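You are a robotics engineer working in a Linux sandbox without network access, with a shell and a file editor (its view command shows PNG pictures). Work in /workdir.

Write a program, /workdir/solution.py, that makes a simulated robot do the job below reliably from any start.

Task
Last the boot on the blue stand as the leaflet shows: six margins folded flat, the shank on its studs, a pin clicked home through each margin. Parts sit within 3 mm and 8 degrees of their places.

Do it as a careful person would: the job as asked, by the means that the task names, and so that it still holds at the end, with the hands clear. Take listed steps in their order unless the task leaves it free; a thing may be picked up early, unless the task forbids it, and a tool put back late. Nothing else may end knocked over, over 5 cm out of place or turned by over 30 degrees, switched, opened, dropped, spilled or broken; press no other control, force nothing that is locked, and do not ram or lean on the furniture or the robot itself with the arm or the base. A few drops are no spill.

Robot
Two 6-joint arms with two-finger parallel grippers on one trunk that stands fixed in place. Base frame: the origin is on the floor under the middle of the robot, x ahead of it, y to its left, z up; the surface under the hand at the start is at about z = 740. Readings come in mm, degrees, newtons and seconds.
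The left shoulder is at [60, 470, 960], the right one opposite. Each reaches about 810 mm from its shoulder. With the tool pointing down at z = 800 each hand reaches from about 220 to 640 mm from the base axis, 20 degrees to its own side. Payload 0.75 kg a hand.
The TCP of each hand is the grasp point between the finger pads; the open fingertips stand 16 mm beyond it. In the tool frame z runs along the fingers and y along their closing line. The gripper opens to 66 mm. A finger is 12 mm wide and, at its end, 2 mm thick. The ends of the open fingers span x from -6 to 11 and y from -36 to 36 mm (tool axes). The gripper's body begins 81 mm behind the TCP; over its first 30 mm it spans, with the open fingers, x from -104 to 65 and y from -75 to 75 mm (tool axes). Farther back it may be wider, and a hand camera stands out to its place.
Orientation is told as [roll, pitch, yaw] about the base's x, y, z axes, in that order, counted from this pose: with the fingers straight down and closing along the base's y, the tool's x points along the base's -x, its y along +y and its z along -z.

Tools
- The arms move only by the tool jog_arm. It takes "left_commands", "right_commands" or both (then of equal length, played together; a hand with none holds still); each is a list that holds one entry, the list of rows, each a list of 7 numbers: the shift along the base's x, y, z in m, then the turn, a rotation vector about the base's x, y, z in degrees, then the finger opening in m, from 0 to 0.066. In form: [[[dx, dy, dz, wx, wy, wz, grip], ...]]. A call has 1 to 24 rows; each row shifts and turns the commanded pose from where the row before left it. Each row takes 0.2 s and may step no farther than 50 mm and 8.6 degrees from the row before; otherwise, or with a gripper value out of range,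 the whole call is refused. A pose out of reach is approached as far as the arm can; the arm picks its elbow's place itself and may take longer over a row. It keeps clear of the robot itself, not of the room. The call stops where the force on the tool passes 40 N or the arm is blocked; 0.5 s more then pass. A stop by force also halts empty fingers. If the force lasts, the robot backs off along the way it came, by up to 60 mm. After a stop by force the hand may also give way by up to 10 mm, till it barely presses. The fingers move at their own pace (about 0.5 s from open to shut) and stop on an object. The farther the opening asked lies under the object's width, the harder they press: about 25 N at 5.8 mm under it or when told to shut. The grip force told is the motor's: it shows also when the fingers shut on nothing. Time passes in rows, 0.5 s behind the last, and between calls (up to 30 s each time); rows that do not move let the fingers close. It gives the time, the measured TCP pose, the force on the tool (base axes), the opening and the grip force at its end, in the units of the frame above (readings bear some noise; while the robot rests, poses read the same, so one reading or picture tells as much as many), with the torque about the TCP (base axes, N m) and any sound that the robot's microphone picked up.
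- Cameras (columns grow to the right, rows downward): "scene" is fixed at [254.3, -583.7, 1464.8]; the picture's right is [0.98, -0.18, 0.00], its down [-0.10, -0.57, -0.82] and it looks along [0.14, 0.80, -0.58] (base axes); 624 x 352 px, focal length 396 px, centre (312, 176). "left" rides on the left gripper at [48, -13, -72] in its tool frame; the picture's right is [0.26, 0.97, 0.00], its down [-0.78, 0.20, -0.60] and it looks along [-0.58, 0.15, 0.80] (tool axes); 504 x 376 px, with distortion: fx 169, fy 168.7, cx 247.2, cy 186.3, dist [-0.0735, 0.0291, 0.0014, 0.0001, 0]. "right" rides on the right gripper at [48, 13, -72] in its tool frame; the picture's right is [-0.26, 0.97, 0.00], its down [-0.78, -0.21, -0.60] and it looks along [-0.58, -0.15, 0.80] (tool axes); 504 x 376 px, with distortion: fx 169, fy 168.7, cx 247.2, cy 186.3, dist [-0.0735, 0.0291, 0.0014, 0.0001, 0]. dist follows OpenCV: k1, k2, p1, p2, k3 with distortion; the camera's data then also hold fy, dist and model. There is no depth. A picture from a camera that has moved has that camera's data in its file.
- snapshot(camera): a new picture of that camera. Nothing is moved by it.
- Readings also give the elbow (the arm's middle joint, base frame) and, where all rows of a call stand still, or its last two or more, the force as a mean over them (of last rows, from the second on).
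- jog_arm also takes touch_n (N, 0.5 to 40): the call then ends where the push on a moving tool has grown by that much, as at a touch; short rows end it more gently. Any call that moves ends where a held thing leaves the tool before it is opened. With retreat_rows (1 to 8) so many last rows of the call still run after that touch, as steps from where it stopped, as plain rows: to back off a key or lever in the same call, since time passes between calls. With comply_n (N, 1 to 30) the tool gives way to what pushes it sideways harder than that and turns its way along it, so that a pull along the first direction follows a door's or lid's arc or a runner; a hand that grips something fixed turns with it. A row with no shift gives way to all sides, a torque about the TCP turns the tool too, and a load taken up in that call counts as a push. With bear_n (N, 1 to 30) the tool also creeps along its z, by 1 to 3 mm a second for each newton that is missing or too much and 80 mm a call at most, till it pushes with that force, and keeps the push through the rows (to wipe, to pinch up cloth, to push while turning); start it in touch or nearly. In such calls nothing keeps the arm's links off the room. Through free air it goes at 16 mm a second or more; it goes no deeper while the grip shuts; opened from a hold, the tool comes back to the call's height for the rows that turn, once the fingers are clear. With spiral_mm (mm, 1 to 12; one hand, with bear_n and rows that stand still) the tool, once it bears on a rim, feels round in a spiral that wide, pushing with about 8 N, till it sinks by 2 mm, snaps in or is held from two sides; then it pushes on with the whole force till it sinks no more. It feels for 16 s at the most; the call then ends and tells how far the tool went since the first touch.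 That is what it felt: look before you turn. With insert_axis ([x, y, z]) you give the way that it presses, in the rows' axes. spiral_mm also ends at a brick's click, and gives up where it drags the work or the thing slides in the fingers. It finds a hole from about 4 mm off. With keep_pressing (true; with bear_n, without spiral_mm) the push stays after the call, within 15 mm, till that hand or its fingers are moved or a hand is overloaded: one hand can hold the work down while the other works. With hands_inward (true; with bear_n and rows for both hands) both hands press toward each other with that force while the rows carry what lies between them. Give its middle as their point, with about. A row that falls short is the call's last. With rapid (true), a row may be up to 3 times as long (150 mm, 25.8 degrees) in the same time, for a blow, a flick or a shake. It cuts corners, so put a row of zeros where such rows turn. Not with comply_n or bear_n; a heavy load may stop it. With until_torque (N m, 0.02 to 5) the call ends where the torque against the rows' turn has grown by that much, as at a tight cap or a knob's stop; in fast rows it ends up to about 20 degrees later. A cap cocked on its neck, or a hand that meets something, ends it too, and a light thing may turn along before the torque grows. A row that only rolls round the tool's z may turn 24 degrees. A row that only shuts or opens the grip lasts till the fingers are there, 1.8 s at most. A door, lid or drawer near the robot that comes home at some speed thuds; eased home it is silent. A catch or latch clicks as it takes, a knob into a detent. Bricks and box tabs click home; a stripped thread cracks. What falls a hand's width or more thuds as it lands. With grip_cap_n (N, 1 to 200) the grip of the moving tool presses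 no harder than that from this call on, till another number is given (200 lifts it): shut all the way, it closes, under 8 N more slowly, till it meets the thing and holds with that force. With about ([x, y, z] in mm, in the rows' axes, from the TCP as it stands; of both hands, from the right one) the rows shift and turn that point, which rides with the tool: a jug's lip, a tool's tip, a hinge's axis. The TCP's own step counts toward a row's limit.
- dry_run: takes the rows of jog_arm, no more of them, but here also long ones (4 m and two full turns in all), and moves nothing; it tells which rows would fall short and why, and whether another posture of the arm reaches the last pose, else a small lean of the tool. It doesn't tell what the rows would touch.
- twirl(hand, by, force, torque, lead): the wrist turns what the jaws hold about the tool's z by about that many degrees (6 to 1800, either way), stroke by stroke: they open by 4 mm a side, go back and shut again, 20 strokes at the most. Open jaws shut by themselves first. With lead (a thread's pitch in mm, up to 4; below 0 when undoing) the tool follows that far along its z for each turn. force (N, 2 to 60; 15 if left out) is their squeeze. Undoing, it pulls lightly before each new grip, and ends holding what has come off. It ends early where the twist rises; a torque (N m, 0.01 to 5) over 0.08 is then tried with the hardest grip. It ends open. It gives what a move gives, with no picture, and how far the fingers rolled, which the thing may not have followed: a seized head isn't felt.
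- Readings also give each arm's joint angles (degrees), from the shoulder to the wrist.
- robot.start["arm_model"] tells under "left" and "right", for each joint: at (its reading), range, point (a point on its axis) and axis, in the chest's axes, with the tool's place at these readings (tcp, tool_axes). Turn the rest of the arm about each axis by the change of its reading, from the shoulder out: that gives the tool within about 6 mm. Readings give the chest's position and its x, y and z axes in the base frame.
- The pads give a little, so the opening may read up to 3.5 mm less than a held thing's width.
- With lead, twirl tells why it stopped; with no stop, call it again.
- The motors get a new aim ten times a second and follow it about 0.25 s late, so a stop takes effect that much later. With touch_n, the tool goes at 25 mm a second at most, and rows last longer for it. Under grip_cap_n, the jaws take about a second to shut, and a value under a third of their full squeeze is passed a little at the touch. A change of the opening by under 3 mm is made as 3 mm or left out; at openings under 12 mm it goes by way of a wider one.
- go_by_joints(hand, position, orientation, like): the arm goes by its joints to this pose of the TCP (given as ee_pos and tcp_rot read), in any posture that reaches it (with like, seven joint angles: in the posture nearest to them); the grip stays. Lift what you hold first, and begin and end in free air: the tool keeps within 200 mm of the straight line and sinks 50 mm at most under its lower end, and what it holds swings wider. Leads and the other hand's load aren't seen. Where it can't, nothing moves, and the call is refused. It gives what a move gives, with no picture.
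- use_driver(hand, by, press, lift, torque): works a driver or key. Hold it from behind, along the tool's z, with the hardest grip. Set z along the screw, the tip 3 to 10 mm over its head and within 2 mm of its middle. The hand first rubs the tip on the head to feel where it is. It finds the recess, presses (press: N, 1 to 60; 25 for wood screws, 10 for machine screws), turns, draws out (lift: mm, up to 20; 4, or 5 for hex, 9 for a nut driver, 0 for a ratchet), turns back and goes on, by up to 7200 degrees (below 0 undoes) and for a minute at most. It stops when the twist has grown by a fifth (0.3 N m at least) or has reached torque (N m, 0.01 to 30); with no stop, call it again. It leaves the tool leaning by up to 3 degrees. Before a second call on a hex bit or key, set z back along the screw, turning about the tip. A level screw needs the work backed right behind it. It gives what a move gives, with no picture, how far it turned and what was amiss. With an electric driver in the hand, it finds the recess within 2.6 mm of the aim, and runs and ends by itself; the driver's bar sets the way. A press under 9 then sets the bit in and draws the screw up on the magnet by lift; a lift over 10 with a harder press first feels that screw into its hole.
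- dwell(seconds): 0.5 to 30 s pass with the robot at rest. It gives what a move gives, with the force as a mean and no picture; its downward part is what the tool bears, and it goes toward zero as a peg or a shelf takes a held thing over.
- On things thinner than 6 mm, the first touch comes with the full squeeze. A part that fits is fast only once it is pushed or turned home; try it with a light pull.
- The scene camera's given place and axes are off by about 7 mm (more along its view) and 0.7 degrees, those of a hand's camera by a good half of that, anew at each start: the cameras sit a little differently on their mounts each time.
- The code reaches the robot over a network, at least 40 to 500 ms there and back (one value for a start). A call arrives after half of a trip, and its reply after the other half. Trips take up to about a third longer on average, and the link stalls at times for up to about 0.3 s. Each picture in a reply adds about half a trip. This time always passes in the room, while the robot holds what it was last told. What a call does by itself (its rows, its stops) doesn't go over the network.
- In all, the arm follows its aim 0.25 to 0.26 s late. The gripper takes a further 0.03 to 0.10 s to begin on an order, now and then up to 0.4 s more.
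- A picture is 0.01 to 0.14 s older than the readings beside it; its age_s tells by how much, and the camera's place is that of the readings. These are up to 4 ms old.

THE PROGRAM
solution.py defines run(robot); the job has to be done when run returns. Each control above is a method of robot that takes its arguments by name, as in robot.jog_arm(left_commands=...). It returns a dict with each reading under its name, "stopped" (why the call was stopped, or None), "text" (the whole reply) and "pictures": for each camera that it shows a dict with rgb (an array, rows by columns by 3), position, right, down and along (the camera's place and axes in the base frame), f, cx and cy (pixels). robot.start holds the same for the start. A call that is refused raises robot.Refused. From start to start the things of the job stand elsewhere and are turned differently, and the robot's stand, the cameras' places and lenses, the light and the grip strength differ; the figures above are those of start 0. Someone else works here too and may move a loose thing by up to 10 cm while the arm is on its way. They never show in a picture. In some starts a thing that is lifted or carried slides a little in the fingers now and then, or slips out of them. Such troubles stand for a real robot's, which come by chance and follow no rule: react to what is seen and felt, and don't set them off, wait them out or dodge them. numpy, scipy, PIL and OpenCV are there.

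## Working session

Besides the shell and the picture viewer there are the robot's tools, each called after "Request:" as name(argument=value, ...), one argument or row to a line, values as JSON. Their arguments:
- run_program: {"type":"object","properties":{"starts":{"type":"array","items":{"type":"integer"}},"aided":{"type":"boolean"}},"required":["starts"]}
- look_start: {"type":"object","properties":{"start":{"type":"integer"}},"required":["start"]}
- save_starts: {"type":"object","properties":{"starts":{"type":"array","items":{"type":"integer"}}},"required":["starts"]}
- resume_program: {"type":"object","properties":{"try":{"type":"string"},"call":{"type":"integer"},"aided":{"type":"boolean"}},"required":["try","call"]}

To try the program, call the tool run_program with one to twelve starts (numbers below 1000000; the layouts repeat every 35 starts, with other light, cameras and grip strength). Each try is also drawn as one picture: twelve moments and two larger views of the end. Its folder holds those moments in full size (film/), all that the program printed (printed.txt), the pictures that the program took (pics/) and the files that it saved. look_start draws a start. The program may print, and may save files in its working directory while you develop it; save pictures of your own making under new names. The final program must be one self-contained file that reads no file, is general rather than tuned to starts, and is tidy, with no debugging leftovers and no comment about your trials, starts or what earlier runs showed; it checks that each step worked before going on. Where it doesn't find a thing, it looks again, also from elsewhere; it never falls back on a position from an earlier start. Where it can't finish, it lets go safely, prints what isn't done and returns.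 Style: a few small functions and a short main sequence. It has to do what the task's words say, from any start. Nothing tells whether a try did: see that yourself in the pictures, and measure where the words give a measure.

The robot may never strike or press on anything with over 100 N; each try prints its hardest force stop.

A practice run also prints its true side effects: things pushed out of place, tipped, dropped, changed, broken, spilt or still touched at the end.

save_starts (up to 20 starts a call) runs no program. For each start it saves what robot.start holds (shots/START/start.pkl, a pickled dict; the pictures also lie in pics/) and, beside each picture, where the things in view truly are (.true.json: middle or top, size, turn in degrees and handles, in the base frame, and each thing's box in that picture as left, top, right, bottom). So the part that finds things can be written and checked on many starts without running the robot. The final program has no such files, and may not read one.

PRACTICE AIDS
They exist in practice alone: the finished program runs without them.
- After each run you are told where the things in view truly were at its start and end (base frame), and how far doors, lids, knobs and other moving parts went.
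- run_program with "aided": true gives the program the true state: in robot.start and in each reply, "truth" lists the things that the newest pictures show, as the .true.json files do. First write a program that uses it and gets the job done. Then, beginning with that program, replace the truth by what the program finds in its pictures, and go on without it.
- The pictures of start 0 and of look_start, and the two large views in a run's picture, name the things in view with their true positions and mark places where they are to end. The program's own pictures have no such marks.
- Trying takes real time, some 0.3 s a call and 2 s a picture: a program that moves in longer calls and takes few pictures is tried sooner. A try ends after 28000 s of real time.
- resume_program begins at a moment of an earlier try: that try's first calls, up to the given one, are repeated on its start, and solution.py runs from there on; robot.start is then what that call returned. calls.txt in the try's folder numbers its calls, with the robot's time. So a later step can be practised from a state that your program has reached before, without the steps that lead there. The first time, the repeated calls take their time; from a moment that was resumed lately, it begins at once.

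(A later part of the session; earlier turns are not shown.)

```bash
cd /workdir && cat src/p6_handle.py
```

```text
# ---------------------------------------------------------------- handling the parts

# rest: how high its middle lies over what bears it; bite: how far the fingertips reach below that; width: the least
# opening of a sound grip; ends: its outermost points; grips: the hand's headings against it and its tilts; ready: the
# grips to set it with.
Kind = namedtuple('Kind', 'name rest bite width ends grips ready grip_cost locate spot berths')
SEAT = np.array([0.35, 19.1, 2.])        # the shank's middle on its studs, told like the boot's boxes
HOVER = 30 * UP                          # where the hand pauses over a grip
HOME = 13.                               # the height of a pin head's middle over the insole once it has clicked


def lean(held):
    """The angle from the tool's x to a held part's axis, towards the tool's z."""
    return bearing(held.axes[::2, 0])


def level_tilt(held):
    """The hand's tilt at which a held part is level."""
    return (80 - lean(held)) % 180 - 80


def pin_berths(room, held):
    """The tool poses that have the held pin home in the next hole."""
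    home = room.boot(DOTS[next_hole(room)] + HOME * UP)
    if not 28 < lean(held) < 66:
        return []
    return [placed(held.at, home, attitude(heading, 90 - lean(held))) for heading in range(-90, 91, 15)]


def shank_berths(room, held):
    """The tool poses that have the held shank on its studs; none if the fingertips would meet the insole first."""
    yaw = bearing(room.boot.axes @ (DOTS[8] - DOTS[7]))
    tools = [placed(held.at, room.boot(SEAT), attitude(yaw + half, level_tilt(held))) for half in (0, 180)]
    return [tool for tool in tools if tool(corner(tool))[2] > SOLE - 2.5]


def next_hole(room):
    return next(k for k in (3, 4, 5, 0, 1, 2) if k not in room.pinned)


def pin_grip_cost(pin, slant, tilt):
    return (((tilt - 12) / 45) ** 2 + min(12 * slant ** 2, 4) + 6 * (slant > 0.5) + 5 * (0.8 < slant < 0.95)
            + in_tray(pin) * (12 * (slant < 0.8) + (max(0, abs(tilt) - 25) / 3) ** 2))


def shank_grip_cost(shank, slant, tilt):
    """Off its rails, slanted fingers ride up over the shank's thin edge."""
    return ((tilt - 12) / 12) ** 2 + (25 if abs(shank.at[2] - RAILS) < 6 else 200) * slant ** 2


PIN = Kind('pin', 6., 5., 9., np.array([[-10, 0, 0], [22, 0, 0]]),
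           list(product((0, 12, 25, 45, 65, 80, 100, 115, 135, 155, 168), (0, 180), range(-35, 56, 10))), [(180, -35)],
           pin_grip_cost, lambda room, pin: locate_pin(room, pin.at), spot_pin, pin_berths)
SHANK = Kind('shank', 2., 3.5, 11., np.array([[-48, 0, 0], [48, 0, 0]]),
             list(product((0, 15, 30, 150, 165), (0, 180), range(-10, 41, 5))), [(0, 15), (180, 15)],
             shank_grip_cost, locate_shank, spot_shank, shank_berths)


def upright(part):
    return abs(part.axes[2, 0]) > 0.8


def grip_pose(kind, part, skew, tilt):
    """The tool pose for a grip at this angle to a part: by its sides or, at about a right angle, by its ends.
    The fingertips reach well past a pin that stands."""
    depth = (kind.bite + 2 * upright(part) - TIP_EDGE[0] * abs(np.sin(tilt * RAD))) / np.cos(tilt * RAD)
    endwise = abs(np.sin(skew * RAD) * part.axes[:2, 0] @ part.axes[:2, 0]) > 0.8
    axes = attitude(bearing(part.axes[:, 0]) + skew, tilt)
    return placed(TIP - depth * UP, part(kind.ends.mean(0) * endwise) + 4 * upright(part) * axes[:, 2] * [1, 1, 0], axes)


def gape(tool, part):
    """How far the fingers open for a grip."""
    return np.clip(10 + 38 * abs(part.axes[:, 0] @ tool.axes[:, 1]), 26, 44)


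def in_hand(tool, part):
    """A part's pose in the tool frame once the pads have centred and squared it, unless they hold it by its ends."""
    local = tool.inverse() * part
    return local if abs(local.axes[1, 0]) > 0.9 else Pose(local.at * [1, 0, 1], ry(-bearing(local.axes[::2, 0])))


def easiest_berth(room, kind, held):
    distance = room.obstacles()
    return min(((strain(room.left, tool.moved(7 * UP), distance, 20), tool) for tool in kind.berths(room, held)),
               key=lambda option: option[0], default=(np.inf, None))


def grip_options(room, kind, part):
    """Cost, arm, tool pose, and whether the part can be set from that grip without being laid down again."""
    distance, clear = room.obstacles(but=part.at), (1 + max(0, TABLE + kind.rest - part.at[2])) * UP
    grips = product(range(0, 180, 15), (0, 180), (-35, 35, 45, 55)) if upright(part) else kind.grips
    for (skew, half, tilt), arm in product(grips, room.arms):
        tool = grip_pose(kind, part, skew + half, tilt)
        opening = gape(tool, part)
        cost = strain(arm, tool.moved(clear), distance, opening) / 2
        if cost < np.inf:
            closing = np.linspace(opening, 20 if opening > 40 else 12, 4)[1:]
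            cost += max(strain(arm, tool.moved(clear), distance, width) for width in closing) / 2
            cost += strain(arm, tool.moved(HOVER), distance, opening) / 2
            cost += kind.grip_cost(part, abs(part.axes[:, 0] @ tool.axes[:, 1]), tilt)
            cost += sum(6 for bad in room.mishaps if norm(bad.at - tool.at) < 20 and norm(rotvec(bad.axes @ tool.axes.T)) < 18)
            cost += 2 - 2 * unit(tool.axes[:2, 2]) @ unit((part.at - arm.shoulder)[:2]) if upright(part) else 0
            held = in_hand(tool, part)
            yield cost + 8 + (max(0, -35 - level_tilt(held), level_tilt(held) - 55) / 4) ** 2, arm, tool, False
            if arm is room.left and opening < 28:
                yield cost + easiest_berth(room, kind, held)[0] / 2, arm, tool, True


def check_hold(arm):
    if arm.width < arm.kind.width:
        raise Trouble('the %s has slipped' % arm.kind.name)


def look_at_hold(arm):
    """Make sure that the part is still in the fingers, and see how far along it has slid."""
    check_hold(arm)
    part = arm.tool * arm.held
    slide = part.inverse()(arm.kind.spot(arm.snap(), part, part.axes).at)[0]
    arm.held = arm.held.moved(slide * arm.held.axes[:, 0])


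def leverage(room, spot, pin):
    """The share of a push at this spot that keeps the block from tipping when the pin is pulled."""
    held, pulled = (np.r_[at[:2] + [52, 120], [52, 30] - at[:2]] for at in room.block.inverse()([spot, pin]))
    return (held / pulled.clip(1)).min()


def hold_block(arm, room, pin):
    """Press the block down with the shut fingers, near a pin and clear of the other hand."""
    distance, spots = room.obstacles(arm=room.other(arm)), room.block(level_grid(np.array([0, -86, 2]), (42, 28), 7.))
    tools = [placed(TIP, at, attitude(*hold)) for at in spots.reshape(-1, 3)
             if norm(at - pin) > 20 and leverage(room, at, pin) > 0.45
             for hold in product(range(-100, 101, 20), range(15, 66, 10))]
    _, tool = cheapest(((strain(arm, tool, distance, 0) + strain(arm, tool.moved(HOVER), distance, 0)
                         + 6 / leverage(room, tool(TIP), pin) ** 2, tool) for tool in tools),
                       'the %s hand does not reach the block' % arm.side)
    arm.opening = 0.
    drive(arm, room, tool.moved(HOVER))
    arm.glide(tool.moved(3 * UP))
    if abs(arm.touch(corner(tool)) - RAILS) > 6:
        raise Trouble('the block is not where it was')
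    arm.press(-27 * UP, corner(tool))


def pull_out(arm, room, pin):
    """Grip a pin that stands in the held-down block and pull steadily; let go if it stays or the block tips.
    Gives its new pose."""
    helper = room.other(arm)
    hold_block(helper, room, pin.at)
    arm.grip(0)
    held, level = arm.tool.inverse() * pin, helper.tool(TIP)[2]
    for force in np.linspace(10, 24, 24):
        arm.press(force * UP, held.at)
        helper.send([], hold=20)
        arm.send([], hold=1)
        tipped, risen = helper.tool(TIP)[2] > level + 4, arm.tool(held.at)[2] > pin.at[2] + 16
        if tipped or risen:
            break
    if tipped or not risen:
        arm.touch(held.at, 4.)
        let_go(arm)
    helper.rise(15)
    return arm.tool * held


def take(arm, room, kind, part, tool):
    """Pick a part up after a last look at it; off the rails the fingertips feel for its height. False for a poor grip."""
    room.mishaps.append(tool)
    arm.opening = gape(tool, part)
    travel(arm, room, tool.moved(HOVER))
    seen = kind.spot(arm.snap(), part, tool.axes if upright(part) else rz(bearing(part.axes[:, 0])))
    tool, tip = tool.moved(seen.at - part.at), corner(tool)
    arm.glide(tool.moved(10 * UP))
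    arm.settle(tool.moved(10 * UP))
    arm.glide(tool.moved(UP), step=3, touching=True)
    if abs(seen.at[2] - RAILS) > 6 and abs(seen.axes[2, 0]) < 0.1:
        seen = Pose(np.r_[seen.at[:2], arm.touch(tip) + kind.rest], seen.axes)
        arm.press(-2 * UP, tip, ahead=0.)
    else:
        arm.settle(tool, within=0.6)
    if room.block and upright(seen) and RAILS < seen.at[2] < RAILS + 30 and seen.axes[2, 0] < 0:
        seen = pull_out(arm, room, seen)
    elif arm.tool(tip)[2] < max(tool(tip)[2], TABLE) + 3.5:
        arm.grip(0)
    if arm.opening or arm.width < kind.width:
        arm.grip(gape(tool, part))
        arm.glide(arm.tool.moved(HOVER), step=8)
        return False
    arm.kind, arm.held = kind, in_hand(arm.tool, seen)
    room.pins = [pin for pin in room.pins if norm(pin - part.at) > 14]
    arm.glide(arm.tool.moved(HOVER), step=8)
    check_hold(arm)
    room.mishaps.pop()
    return True


def let_go(arm, play=15):
    arm.relax()
    arm.grip(arm.width + play)
    arm.held = None
    arm.glide(arm.tool.moved(HOVER), step=8)


def laying_options(arm, room):
    """Cost and tool pose for laying the held part on a free spot, best a roomy one, where the left hand gets a good grip."""
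    distance, kind, held = room.obstacles(), arm.kind, arm.held
    around = level_grid(kind.ends.mean(0), (kind.ends[1, 0] - kind.ends.mean(0)[0] + 26, 28), 14.).reshape(-1, 3)
    for x, y, heading, share in product(range(-150, 51, 33), range(-410, 81, 35), range(-180, 180, 20), (1, 0.75)):
        spot = room.boot([x, y, TABLE - SOLE + kind.rest])
        tool = placed(held.at, spot, attitude(heading, np.clip(level_tilt(held), -38, 58)))
        tool = tool.moved(max(0, TABLE - tool(corner(tool))[2]) * UP)
        part = Pose(spot, rz(bearing(tool.axes @ held.axes[:, 0])))
        within_reach = max(stretch(arm, tool), stretch(room.left, tool) - 130) < 590
        if within_reach and distance(part(around * share)).min() > kind.rest - 0.1:
            onward = min(strain(room.left, grip_pose(kind, part, *grip).moved(UP), distance, 26) for grip in kind.ready)
            aside = max(room.overhang(end) for end in part(around)) / 10 + ((y + 150) / 200) ** 2 + 60 * (1 - share)
            yield min(onward, 200) + aside + strain(arm, tool.moved(2 * UP), distance, 26), tool


def lay_down(arm, room):
    """Lay the held part on the table. Gives its pose there."""
    _, tool = cheapest(laying_options(arm, room), 'there is no free spot on the table')
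    travel(arm, room, tool.moved(HOVER))
    arm.glide(tool.moved(3 * UP))
    arm.touch(TIP, 4.)
    at = arm.tool * arm.held
    part = Pose(np.r_[at.at[:2], TABLE + arm.kind.rest], rz(bearing(at.axes[:, 0])))
    let_go(arm)
    if arm.kind is PIN:
        room.pins.append(part.at)
    return part


def fetch(room, kind, part):
    """Get a part into the left hand so that it can be set, by way of the table if need be."""
    for _ in range(5):
        _, arm, tool, ready = cheapest(grip_options(room, kind, part), 'no hand gets a grip on the %s' % kind.name)
        if take(arm, room, kind, part, tool):
            if ready and arm.width < 15 and easiest_berth(room, kind, arm.held)[0] < np.inf:
                return
            part = lay_down(arm, room)
        part = kind.locate(room, part)
    raise Trouble('the left hand gets no good grip on the %s' % kind.name)


# ---------------------------------------------------------------- pins that lie out of reach or wedged

REACH = 685.      # how far from its shoulder, seen from above, the right hand grips a pin with ease


def beyond_reach(room, at):
    return norm((at - room.right.shoulder)[:2]) - REACH


def far_pins(room):
    """The pins on the table behind the boot that lie at the end of the right hand's reach, or beyond it."""
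    return [pin for pin in room.pins if pin[0] > room.boot.at[0] + 55 and pin[2] < TRAY and beyond_reach(room, pin) > -25]


def shift_block(room, way):
    """Push the block this far along itself: nearer by the wall of its tray, or back by its near side."""
    arm, distance, block = room.right, room.obstacles(), room.block
    options, wall = [], (-36, -8) if way < 0 else (-132, -13)
    for x, aside, tilt in product(range(-15, 16, 5), range(-60, 1, 10), range(15, 46, 5)):
        tool = placed(TIP, block([x, *wall]), attitude(bearing(-block.axes[:, 0]) + aside, tilt))
        options.append((strain(arm, tool, distance, 0) + (x / 5) ** 2 + (aside / 20) ** 2, tool))
    _, tool = cheapest(options, 'the right hand does not reach the block')
    arm.opening = 0.
    travel(arm, room, tool.moved(HOVER))
    arm.glide(tool.moved(10 * UP))
    arm.settle(tool.moved(10 * UP))
    for gone in (0, way + 6 * np.sign(way), way - 2 * np.sign(way)):
        arm.glide(tool.moved(gone * block.axes[:, 1]), step=3, touching=True)
    room.block = block.moved(way * block.axes[:, 1])
    arm.rise()


def take_rake(room):
    """Grip the shank by one end, so aslant that it will hang from the outstretched hand. Gives the pose of that grip."""
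    arm, shank, distance = room.right, locate_shank(room, room.shank), room.obstacles()
    tools = [grip_pose(SHANK, shank, half, -42).moved(39 * rz(half) @ shank.axes[:, 0] - 3 * UP) for half in (0, 180)]
    _, tool = cheapest(((strain(arm, tool.moved(6 * UP), distance, 26), tool) for tool in tools),
                       'the shank cannot serve as a rake')
    if not take(arm, room, SHANK, shank, tool):
        raise Trouble('the right hand gets no grip on the end of the shank')
    return shank * arm.held.inverse()


def best_pull(room, pin, way):
    """The cost and the pull along this way that brings a pin over clear ground to a roomy spot within reach."""
    distance, floor = room.obstacles(but=pin), np.r_[pin[:2], TABLE + 2]

    def outcome(pull):
        track = np.linspace(floor, floor + pull, 6)[:, None] + level_grid(ORIGIN, (18, 18), 6.).reshape(-1, 3)
        crowded = np.mean(distance(track.reshape(-1, 3)).reshape(6, -1) < 1.9, 1)
        return (150 * crowded.mean() + 60 * crowded[-1] + max(0, beyond_reach(room, pin + pull)) / 4
                + room.overhang(pin + pull) + norm(pull) / 100)
    pull = min((way * length for length in range(40, 111, 10)), key=outcome)
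    return outcome(pull), pull


def stroke_options(room, pin, end):
    """Cost, the tool pose that has the rake's end on the table behind a pin, and the pull from there."""
    arm, distance, floor = room.right, room.obstacles(but=pin), np.r_[pin[:2], TABLE + 2]
    for way in (-rz(angle)[:, 0] for angle in range(20, 111, 5)):
        worth, pull = best_pull(room, pin, way)
        for aside, tilt, behind in product(range(-30, 31, 10), (60, 64, 68, 72), (24, 18, 14, 11, 8)):
            tool = placed(end, floor - behind * way, attitude(bearing(-way) + aside, tilt))
            cost = strain(arm, tool, distance, 12) + strain(arm, tool.moved(pull + behind * way), distance, 12) / 2
            cost += (aside / 12) ** 2 + ((tilt - 60) / 6) ** 2 + ((24 - behind) / 4) ** 2
            yield cost + worth, tool, pull + behind * way


def rake(room, pin):
    """Draw a pin nearer with three strokes side by side, as far as there is room and the rake stays firm in the grip."""
    arm, distance = room.right, room.obstacles(but=pin)
    end = max(arm.held(SHANK.ends), key=lambda point: point[2])
    _, tool, pull = cheapest(stroke_options(room, pin, end), 'the rake does not reach the pin')
    travel(arm, room, tool.moved(HOVER + pull / 3))
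    for aside in (0, 12, -12):
        start = tool.moved(aside * np.cross(UP, unit(pull)))
        clear = distance(np.linspace(start(end), tool(end) + pull, 12)).min() > 1.9
        if aside == 0 or clear and joints_for(arm.shoulder, start) is not None:
            arm.glide(start.moved(22 * UP))
            arm.settle(start.moved(22 * UP), end, 1.)
            arm.glide(start.moved(2 * UP), step=3, touching=True)
            sunk = TABLE - arm.touch(end, 3.)
            arm.relax()
            arm.glide(tool.moved(pull - min(sunk, 6) * UP), step=3, touching=True)
            arm.rise(22)
            check_hold(arm)
            if sunk > 6:
                return


def put_back(room, grip):
    """Set the held part down where it was taken."""
    arm = room.right
    travel(arm, room, grip.moved(HOVER))
    arm.glide(grip.moved(8 * UP))
    arm.settle(grip.moved(8 * UP))
    arm.glide(grip.moved(UP), step=3, touching=True)
    let_go(arm)


def sweep_options(room, pin):
    """Cost, arm, the tool pose that has the fingertips just over the table behind a pin, and the push from there."""
    everything, distance, floor = room.obstacles(), room.obstacles(but=pin), np.r_[pin[:2], TABLE + 3]
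    holds = [(arm, placed(corner(Pose(ORIGIN, attitude(*hold))), floor, attitude(*hold)), (hold[1] / 30) ** 2)
             for arm in room.arms for hold in product(range(-180, 180, 10), range(-55, 56, 10))]
    holds.sort(key=lambda hold: strain(hold[0], hold[1].moved(3 * UP), distance, 7) + hold[2])
    for track in map(rz, range(0, 360, 15)):
        worth, pull = best_pull(room, pin, track[:, 0])
        for (arm, tool, slant), behind, aside in product(holds[:30], (28, 22, 17), (-4, 0, 4)):
            back = track @ [-behind, aside, 0]
            start, push = tool.moved(back), pull + (behind - 12) * track[:, 0]
            if distance(floor + back + np.linspace(0, push, 20)).min() > 2.9:
                descent = [*np.linspace(HOVER + push / 2, HOVER / 2, 3), ORIGIN]
                cost = max(strain(arm, start.moved(shift), everything, 7) for shift in descent)
                cost += max(strain(arm, start.moved(shift), distance, 7) for shift in np.linspace(push / 4, push, 4))
                yield worth + cost + slant + (aside / 2) ** 2 + ((28 - behind) / 4) ** 2, arm, start, push


def sweep(room, pin):
    """Push a pin away from what it lies against, with the fingers nearly shut."""
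    _, arm, tool, push = cheapest(sweep_options(room, pin), 'no hand gets behind the pin')
    arm.opening = 7.
    travel(arm, room, tool.moved(HOVER + push / 2))
    arm.glide(tool.moved(HOVER / 2))
    arm.settle(tool.moved(HOVER / 2), within=1.)
    arm.glide(tool, step=3, touching=True)
    arm.glide(tool.moved(push), step=2, touching=True)
    arm.rise()


def gather(room):
    """Lay the far pins nearer, while the shank is still free to rake in those that no hand gets.
    A block that leaves no room within reach behind it is first drawn a little nearer."""
    while room.gatherings < 12 and far_pins(room):
        room.gatherings += 1
        pin = locate_pin(room, far_pins(room)[0])
        cost, arm, tool, _ = min(grip_options(room, PIN, pin), key=lambda option: option[0], default=[np.inf] * 4)
        if cost < 30:
            if take(arm, room, PIN, pin, tool):
                lay_down(arm, room)
            continue
        if room.block and not room.block_home and beyond_reach(room, room.block([0, 30, 0])) > -35:
            room.block_home = room.block
            shift_block(room, -30)
        else:
            grip = take_rake(room)
            rake(room, pin.at)
            put_back(room, grip)
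        look_round(room)


def return_block(room):
    """Push the block back to the place that it was drawn from."""
    for _ in range(3):
        look_round(room)
        way = room.block.inverse()(room.block_home.at)[1]
        if way < 12:
            return
        shift_block(room, way)
    raise Trouble('the block is not back in its place')
```

```bash
cd /workdir && cat src/p1_arm.py src/p2_room.py
```

```text
"""Last the boot: fold six margins, set the shank on its studs, click six pins home.

Lengths are in mm, angles in degrees, forces in N. The arms first calibrate themselves with their hand cameras;
everything is then looked at again just before it is touched. The left hand works on the boot, and the right hand
lays within its reach what lies too far off. The main sequence is run(), at the end.
"""
from collections import namedtuple
from heapq import heappop, heappush
from itertools import combinations, product

import cv2
import numpy as np
from scipy import linalg, ndimage, optimize

RAD = np.pi / 180
ORIGIN, UP = np.zeros(3), np.array([0, 0, 1.])
# Heights: of the table, of a pin in the block's tray, of the shank on its rails and of the insole.
TABLE, TRAY, RAILS, SOLE = 740., 752., 762., 916.


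class Trouble(Exception):
    """A step did not come off."""


# ---------------------------------------------------------------- geometry

def rx(a):
    c, s = np.cos(a * RAD), np.sin(a * RAD)
    return np.array([[1, 0, 0], [0, c, -s], [0, s, c]])


def ry(a):
    c, s = np.cos(a * RAD), np.sin(a * RAD)
    return np.array([[c, 0, s], [0, 1, 0], [-s, 0, c]])


def rz(a):
    c, s = np.cos(a * RAD), np.sin(a * RAD)
    return np.array([[c, -s, 0], [s, c, 0], [0, 0, 1]])


def turn(vector):
    return cv2.Rodrigues(np.asarray(vector, float) * RAD)[0]


def rotvec(R):
    return cv2.Rodrigues(R)[0].ravel() / RAD


def norm(v):
    return np.linalg.norm(v, axis=-1)


def unit(v):
    return np.asarray(v, float) / norm(v)[..., None]


def bearing(v):
    return np.arctan2(v[1], v[0]) / RAD


def attitude(heading, tilt):
    """Tool axes with a level closing line; tilt > 0 leans the fingertips ahead, camera side low."""
    return rz(heading) @ ry(-tilt) @ np.diag([-1., 1., -1.])


class Pose(namedtuple('Pose', 'at axes')):
    """A place and three axes (the columns). A part's first axis runs along it, a pin's to its point."""

    def __call__(self, local):
        return self.at + np.asarray(local, float) @ self.axes.T

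    def __mul__(self, other):
        return Pose(self(other.at), self.axes @ other.axes)

    def inverse(self):
        return Pose(-self.at @ self.axes, self.axes.T)

    def moved(self, shift):
        return Pose(self.at + shift, self.axes)


# ---------------------------------------------------------------- the arms

SHOULDER = {'left': np.array([60, 470, 960.]), 'right': np.array([60, -470, 960.])}
UPPER, BEND, FORE, HAND = 305.94, 11.31, 300., 199.8
FLANGE = np.array([[0, 0, 1.], [0, 1, 0], [-1, 0, 0]])
LOW, HIGH = np.array([[-170, -100, 8, -160, 8, -168.], [170, 70, 150, 160, 120, 168.]])
SOFT = np.array([0.5, 0.26, 0.15, 1., 0.3, 1.])      # degrees that each joint gives per N m
TIP = np.array([3.4, 0, 16.])                        # middle of the fingers' ends, tool frame
TIP_EDGE = np.array([4.9, 0, 0])                     # from there to a fingertip's corner


def chain(shoulder, q):
    """The tool's pose, and a point and the direction of each joint's axis."""
    waist = rz(q[0])
    forearm = waist @ ry(q[1] + q[2] - 90)
    rolled = forearm @ rx(q[3])
    axes = rolled @ ry(q[4]) @ rx(q[5]) @ FLANGE
    elbow = shoulder + UPPER * (waist @ ry(q[1] + BEND))[:, 2]
    wrist = elbow + FORE * forearm[:, 0]
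    return (Pose(wrist + HAND * axes[:, 2], axes), np.array([shoulder, shoulder, elbow, wrist, wrist, wrist]),
            np.array([UP, waist[:, 1], waist[:, 1], forearm[:, 0], rolled[:, 1], axes[:, 2]]))


def jacobian(q, point=(0, 0, 0)):
    tool, places, axes = chain(ORIGIN, q)
    return np.vstack([np.cross(axes, tool(point) - places).T * RAD, axes.T])


def joints_for(shoulder, tool):
    """Joint angles for a tool pose; None if it is out of reach."""
    w = tool([0, 0, -HAND]) - shoulder
    d = norm(w)
    if not 120 < d < UPPER + FORE - 6:
        return None
    waist = bearing(w)
    upper = (np.arctan2(norm(w[:2]), w[2]) - np.arccos((UPPER**2 + d**2 - FORE**2) / (2 * UPPER * d))) / RAD - BEND
    elbow = np.arccos((d**2 - UPPER**2 - FORE**2) / (2 * UPPER * FORE)) / RAD + BEND
    M = (rz(waist) @ ry(upper + elbow - 90)).T @ tool.axes @ FLANGE.T
    q = np.array([waist, upper, elbow, bearing([-M[2, 0], M[1, 0]]),
                  np.arccos(np.clip(M[0, 0], -1, 1)) / RAD, bearing([M[0, 2], M[0, 1]])])
    return q if (q > LOW).all() and (q < HIGH).all() else None


def slack(q):
    """How far each joint's aim lies from where it rests, and its play in friction to either side."""
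    tool, places, _ = chain(ORIGIN, q)
    load = 9.81e-3 * norm((0.74 * places[2] + 1.21 * places[3] + 76 * tool.axes[:, 2])[:2])
    return (np.array([0, -0.05 - 0.13 * load, -0.1, 0, 0, 0]),
            np.array([0.13, 0.5 + 0.08 * load, 0.45, 0.17, 0.24, 0.13]))


def corner(tool):
    """The lower corner of the fingers' ends, tool frame."""
    return TIP - np.sign(tool.axes[2, 0]) * TIP_EDGE


def placed(point, at, axes):
    """The tool pose with these axes that has this point of the tool at that place."""
    return Pose(at - axes @ point, axes)


class Arm:
    """One arm. `error` is its calibration: joint offsets, the camera's shift and turn, the shoulder's shift."""

    def __init__(self, robot, side):
        self.robot, self.side = robot, side
        self.error, self.opening, self.way = np.zeros(15), 66., np.zeros(6)
        self.kind, self.held = None, None        # what it carries, and that part's pose in the tool frame
        self.clicked, self.greys = False, []     # whether its pin has clicked, the middle colours of its pictures
        self.read(robot.start)
        self.aim = self.raw + slack(self.raw)[0]
        picture = robot.start['pictures'][side]
        U, _, V = np.linalg.svd(np.array([picture['right'], picture['down'], picture['along']]).T)
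        self.mount = Pose(np.array([48.4, -12.6 if side == 'left' else 12.6, -72.4]), self.tool.axes.T @ U @ V)

    @property
    def q(self):
        return self.raw + self.error[:6]

    @property
    def shoulder(self):
        return SHOULDER[self.side] + self.error[12:]

    @property
    def tool(self):
        return chain(self.shoulder, self.q)[0]

    def read(self, reply):
        side = self.side
        q = np.delete(reply[side + '_joint angles'], 2) * ([-1, 1, 1, -1, 1, -1] if side == 'left' else 1)
        tool, J = chain(SHOULDER[side], q)[0], jacobian(q)
        roll, pitch, yaw = reply[side + '_tcp_rot']
        axes = rz(yaw) @ ry(pitch) @ rx(roll) @ attitude(0, 0)
        miss = np.r_[reply[side + '_ee_pos'] - tool.at, rotvec(axes @ tool.axes.T)]
        self.raw = q + np.linalg.solve(J.T @ J + np.eye(6), J.T @ miss)
        self.width = reply[side + '_gripper_width']
        text = reply.get('text', '')
        self.stopped = reply.get('stopped') or 'out of reach' in text
        self.clicked |= 'heard: snap' in text

    def send(self, aims, hold=0):
        """Lead the motors through these joint aims, then stand still for some rows."""
        rows, last = [], chain(ORIGIN, self.aim)[0]
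        for aim in aims:
            tool = chain(ORIGIN, aim)[0]
            shift, spin = tool.at - last.at, rotvec(tool.axes @ last.axes.T)
            n = int(max(norm(shift) / 48, norm(spin) / 8.3)) + 1
            rows += [[*map(float, shift / n / 1000), *map(float, spin / n), self.opening / 1000]] * n
            last, self.aim = tool, aim
        rows += [[0.] * 6 + [self.opening / 1000]] * hold
        for first in range(0, len(rows), 24):
            self.read(self.robot.jog_arm(**{self.side + '_commands': [rows[first:first + 24]]}))
            if self.stopped:
                self.aim = self.raw.copy()
                return

    def follow(self, path, hold=0, touching=False):
        """Go through these joint angles, aiming ahead of each joint by its sag and friction."""
        before, reached, aim, aims = self.q, self.q, self.aim, []
        for q in path:
            sag, play = slack(q)
            moves = np.abs(q - reached) > 0.05
            self.way = np.where(moves, np.sign(q - reached), self.way)
            reached = np.where(moves, q, reached)
            aim = np.where(moves, q - self.error[:6] + sag + self.way * play, aim)
            aims.append(aim)
        self.send(aims, hold)
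        if not touching and not self.stopped:
            sag, play = slack(self.q)
            lead = self.aim - self.raw - sag
            usual = np.where(np.abs(self.q - before) > 0.15, self.way * play, lead.clip(-play, play))
            self.aim = self.aim - 0.7 * (lead - usual)

    def joints(self, tool):
        q = joints_for(self.shoulder, tool)
        if q is None:
            raise Trouble('the %s arm does not reach that far' % self.side)
        return q

    def glide(self, goal, step=6., touching=False):
        """Go to a tool pose along a straight line. A stretched arm's friction may stop it on the way."""
        for _ in range(3):
            start = self.tool.at
            n = int(norm(goal.at - start) / step) + 1
            self.follow([self.joints(Pose(start + (goal.at - start) * k / n, goal.axes)) for k in range(1, n + 1)],
                        touching=touching)
            if touching or not self.stopped:
                return
        raise Trouble('the %s hand is held up' % self.side)

    def nudge(self, point, at, touching=False):
        """Bring a point of the tool a few mm on, sparing the stiff joints a change of direction."""
        J, miss = jacobian(self.q, point)[:3], at - self.tool(point)
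        ease = np.array([1, 0.15, 0.5, 1.5, 2, 0.3])
        for _ in range(2):
            step = ease * (J.T @ np.linalg.solve(J @ np.diag(ease) @ J.T + 0.02 * np.eye(3), miss))
            ease = ease * np.where(step * self.way < 0, [0.6, 0.05, 0.2, 0.7, 0.6, 1], 1)
        self.follow([self.q + step], touching=touching)

    def settle(self, goal, point=TIP, within=0.5):
        """Bring a point of the tool to where it is in the goal pose, in free air. Asks less with each try."""
        q, stops = self.joints(goal), 0
        for count in range(10):
            miss, askew = norm(goal(point) - self.tool(point)), norm(rotvec(goal.axes @ self.tool.axes.T))
            if miss > 4 or askew > 1.6:
                self.follow([q])
            elif miss > within + 0.025 * count ** 2:
                self.nudge(point, goal(point))
            else:
                return
            stops += bool(self.stopped)
            if stops > 1:
                raise Trouble('the %s hand is held up' % self.side)

    def press(self, force, point, ahead=0.5, aside=ORIGIN):
        """Push with a point of the tool, shift it by `aside`, and go on by `ahead` if what it touches gives way."""
        J = jacobian(self.q, point)
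        sag, play = slack(self.q)
        along, across = np.linalg.solve(J.T @ J + 1e-3 * np.eye(6), J[:3].T @ np.c_[unit(force), aside]).T
        self.way = np.sign(along + across)
        aim = self.raw + sag + ((along + across) / 0.03).clip(-1, 1) * play + along * ahead + across
        aim += SOFT * (J[:3].T @ force) / RAD / 1000
        self.send([(self.aim + aim) / 2, aim], hold=1)

    def touch(self, point, force=6.):
        """Let a point of the tool sink till it rests on something, at most a little past the table. Gives its height there."""
        for _ in range(6):
            height = self.tool(point)[2]
            self.press(-force * UP, point, ahead=1.)
            if not TABLE - 7 < self.tool(point)[2] < height - 0.4:
                break
        return self.tool(point)[2]

    def relax(self):
        self.send([self.raw + slack(self.raw)[0]], hold=1)

    def rise(self, height=30):
        """Ease off and go straight up."""
        self.relax()
        self.glide(self.tool.moved(height * UP), step=min(12, height / 2))

    def grip(self, opening):
        if opening != self.opening:
            self.opening = float(opening)
            self.send([], hold=3)

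    def snap(self):
        return View(self, self.robot.snapshot(camera=self.side)['pictures'][self.side])


# ---------------------------------------------------------------- keeping clear of things

# Balls that cover the gripper: x, y, z in the tool frame, radius, and the gap to keep.
HAND_BALLS = np.array([[-78, 0, -112, 30, 12], [-95, 0, -135, 32, 12], [-45, 0, -125, 28, 12], [0, 50, -100, 26, 12],
                       [0, -50, -100, 26, 12], [0, 0, -105, 35, 12], [46, 0, -88, 21, 12], [0, 0, -150, 35, 15]])
FINGER_BALLS = np.array([[0.8, 1, 13, 2.2, 1.5], [6, 1, 13, 2.2, 1.5], [3, 3, 4, 5, 2], [2, 8, -12, 10, 4],
                         [0, 15, -40, 18, 8], [0, 20, -68, 23, 10]])
# Boxes: low corner, high corner, rounding. The boot, its stand and the neighbouring workplaces are told from
# the middle of the sole, toe to -y; the pin block from the middle of the shank on its rails, x along the shank.
STAND_BOXES = [([-46, -135, -66], [46, 112, 1], 20), ([-40, -10, -176], [40, 115, -40], 25),
               ([-9, -101, -176], [9, -83, -50], 9), ([-48, -150, -186], [48, 120, -167], 0),
               ([-150, -1000, -186], [150, -462, -160], 0), ([-35, -880, -186], [35, -660, -40], 0),
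               ([-250, 270, -186], [300, 800, -100], 0)]
UPRIGHT_BOX = ([-42, -80, -10], [42, 80, 24], 4)
BLOCK_BOXES = [([-52, -120, -32], [52, -48, -2], 0), ([-52, -48, -32], [52, 30, -16], 0),
               ([-35, -27, -22], [-27, 27, -2], 0), ([27, -27, -22], [35, 27, -2], 0)]
# The robot's own platform, its mast and the feet of its arms, in the base frame.
BODY_BOXES = [([-400, -700, 765], [186, 700, 842], 0), ([-200, -70, 800], [70, 70, 1600], 20),
              ([-30, 380, 700], [150, 560, 1030], 80), ([-30, -560, 700], [150, -380, 1030], 80)]
PIN_BOX = ([-9, -9, -7], [9, 9, 7], 6)


class Room:
    """The two arms and what is known of the table."""

    def __init__(self, robot):
        self.left, self.right = self.arms = Arm(robot, 'left'), Arm(robot, 'right')
        self.boot, self.block, self.shank = None, None, None
        self.block_home = None               # where the block stood, once it has been drawn nearer
        self.pins, self.pinned = [], []      # the loose pins' places, the numbers of the holes that have a pin
        self.folded, self.seated = False, False
        self.rounds, self.gatherings = 0, 0  # how often a step was begun anew, and how often a far pin was gone for
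        self.tried, self.mishaps = [], []    # places where a pin was gone for, tool poses at which a grip went wrong

    def other(self, arm):
        return self.right if arm is self.left else self.left

    def obstacles(self, but=None, arm=None):
        """A function that tells how far points are from all things except the pin at `but`, and from this arm."""
        boxes = [(Pose(ORIGIN, np.eye(3)), box) for box in BODY_BOXES]
        boxes += [(self.boot, box) for box in STAND_BOXES + [UPRIGHT_BOX] * (not self.folded)] if self.boot else []
        boxes += [(self.block, box) for box in BLOCK_BOXES] if self.block else []
        pins = self.pins + [self.boot(DOTS[k] + 17 * UP) for k in self.pinned]
        boxes += [(Pose(pin, np.eye(3)), PIN_BOX) for pin in pins if but is None or norm(pin - but) > 14]
        if arm:
            middles, radii, wanted = balls(arm, arm.q, arm.width)
            boxes += [(Pose(at, np.eye(3)), ([-r] * 3, [r] * 3, r)) for at, r in zip(middles, radii + 2 * wanted)]
        foot = max([self.boot.at[0] + 115] + [pin[0] + 45 for pin in self.pins]) if self.boot else 560
        middle = np.array([pose(np.add(low, high) / 2) for pose, (low, high, _) in boxes])
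        axes = np.array([pose.axes for pose, _ in boxes])
        half = np.array([[np.subtract(high, low) / 2 - rounding] for _, (low, high, rounding) in boxes])
        rounding = np.array([box[2:] for _, box in boxes])

        def distance(points):
            height = points[:, 2] - TABLE
            leaflet = np.maximum(0.86 * (foot - points[:, 0]) + 0.51 * height, height - 270)
            out = np.abs((points - middle[:, None]) @ axes) - half
            to_boxes = norm(np.maximum(out, 0)) + np.minimum(out.max(2), 0) - rounding
            return np.vstack([height, leaflet, to_boxes]).min(0)
        return distance

    def overhang(self, point):
        """How far a point is too near the table's front edge for a thing that may fall."""
        return max(0., self.boot.at[0] - 165 - point[0])


def balls(arm, q, opening):
    """Middles, radii and wanted gaps of the balls that cover hand and forearm."""
    tool, places, _ = chain(arm.shoulder, q)
    finger = FINGER_BALLS + [0, opening / 2, 0, 0, 0]
    table = np.vstack([finger, finger * [1, -1, 1, 1, 1], HAND_BALLS])
    forearm = np.linspace(places[3], places[2], 7)
    return np.vstack([tool(table[:, :3]), forearm]), np.r_[table[:, 3], [33] * 7], np.r_[table[:, 4], [15] * 7]


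def stretch(arm, tool):
    return norm(tool([0, 0, -HAND]) - arm.shoulder)


def strain(arm, tool, distance, opening, margin=0.):
    """How awkward a tool pose is: stretched, near a joint's end or near an obstacle. inf if impossible."""
    q = joints_for(arm.shoulder, tool)
    if q is None:
        return np.inf
    middles, radii, wanted = balls(arm, q, opening)
    gaps = distance(middles) - radii
    if gaps.min() < margin - 3:
        return np.inf
    return ((max(0, stretch(arm, tool) - 520) / 25) ** 2 + (max(0, 30 - q[4]) / 8) ** 2 + (max(0, abs(q[3]) - 100) / 15) ** 2
            + ((np.maximum(0, 8 - np.minimum(q - LOW, HIGH - q)) / 3) ** 2).sum()
            + 4 * (np.maximum(0, 1 - (gaps - margin) / wanted) ** 2).sum())


def cheapest(options, trouble):
    """The option with the lowest cost, which is its first entry."""
    best = min(options, key=lambda option: option[0], default=[np.inf])
    if best[0] == np.inf:
        raise Trouble(trouble)
    return best


def lifted(arm, q):
    """Postures over and round this one, drawn in as far as is needed, to pass things by."""
    tool = chain(arm.shoulder, q)[0]
    inward = unit((arm.shoulder - tool.at) * [1, 1, 0])
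    found = [np.r_[q[0], -15, 95, q[3:]], np.r_[q[0], -15, 95, 0, 90, q[5]]]
    ways = np.array([inward, np.cross(UP, inward), UP])
    for rise, pull, aside in ((50, 0, 0), (110, 0, 0), (190, 0, 0), (20, 70, 0), (120, 90, 0), (240, 60, 0),
                              (40, 0, 40), (40, 0, -40)):
        options = (tool.moved([pull + more, aside, rise] @ ways) for more in (0, 12, 25, 50, 90))
        found += [joints_for(arm.shoulder, pose) for pose in options if stretch(arm, pose) < max(565, stretch(arm, tool))][:1]
    return [q for q in found if q is not None]


def steps(a, b):
    """Joint angles from a to b, a row's worth apart."""
    start, end = chain(ORIGIN, a)[0], chain(ORIGIN, b)[0]
    n = int(max(np.abs(b - a).max() / 6, norm(end.at - start.at) / 28, norm(rotvec(end.axes @ start.axes.T)) / 6)) + 1
    return list(np.linspace(a, b, n + 1)[1:])


def route(arm, room, goal):
    """The cheapest clear way to these joint angles, by way of other postures where that is better."""
    distance = room.obstacles(arm=room.other(arm))
    stops = [arm.q, goal] + lifted(arm, arm.q) + lifted(arm, goal)

    def gap(q):
        middles, radii, _ = balls(arm, q, max(arm.width, arm.opening))
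        load = distance((chain(arm.shoulder, q)[0] * arm.held)(arm.kind.ends)).min() - 3 if arm.held else np.inf
        return min((distance(middles) - radii).min(), load)
    least = min(5, gap(arm.q) - 3, gap(goal) - 3)

    def risk(path):
        gaps = np.array([gap(q) for q in path])
        overhang = sum(room.overhang(chain(arm.shoulder, q)[0].at) for q in path) if arm.held else 0
        return np.inf if gaps.min() < least else ((np.maximum(0, 30 - gaps) / 5) ** 2).sum() + overhang / 10
    queue, done = [(0, 0, False, (0, 0))], set()
    while queue:
        guess, cost, checked, way = heappop(queue)
        if way[-1] in done or cost == np.inf:
            continue
        if not checked:
            more = risk(steps(stops[way[-2]], stops[way[-1]]))
            heappush(queue, (guess + more, cost + more, True, way))
        elif way[-1] == 1:
            path = [q for i, j in zip(way[1:], way[2:]) for q in steps(stops[i], stops[j])]
            before = path[-2] if len(path) > 1 else arm.q
            return path[:-1] + [before + (goal - before) * part for part in (0.55, 0.87, 1)]
        else:
            done.add(way[-1])
            for k in set(range(len(stops))) - done:
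                further = cost + len(steps(stops[way[-1]], stops[k])) + 3
                heappush(queue, (further + len(steps(stops[k], goal)), further, False, way + (k,)))
    raise Trouble('the %s arm finds no clear way' % arm.side)


def drive(arm, room, tool):
    """Take the tool to a pose by a clear way, and give up when it is stopped a second time."""
    goal, stops = arm.joints(tool), 0
    for _ in range(4):
        arm.follow(route(arm, room, goal), hold=1)
        if not arm.stopped and norm(arm.tool.at - tool.at) < 15:
            return
        stops += bool(arm.stopped)
        if stops > 1:
            break
    raise Trouble('the %s arm is held up on its way' % arm.side)


def park(arm, room):
    home = Pose(arm.shoulder + [230, 0, 90], attitude(0, 0))
    if norm(arm.tool.at - home.at) > 40:
        drive(arm, room, home)


def travel(arm, room, tool):
    """Take the tool to a pose through free air, with the other arm out of the way."""
    park(room.other(arm), room)
    drive(arm, room, tool)
```

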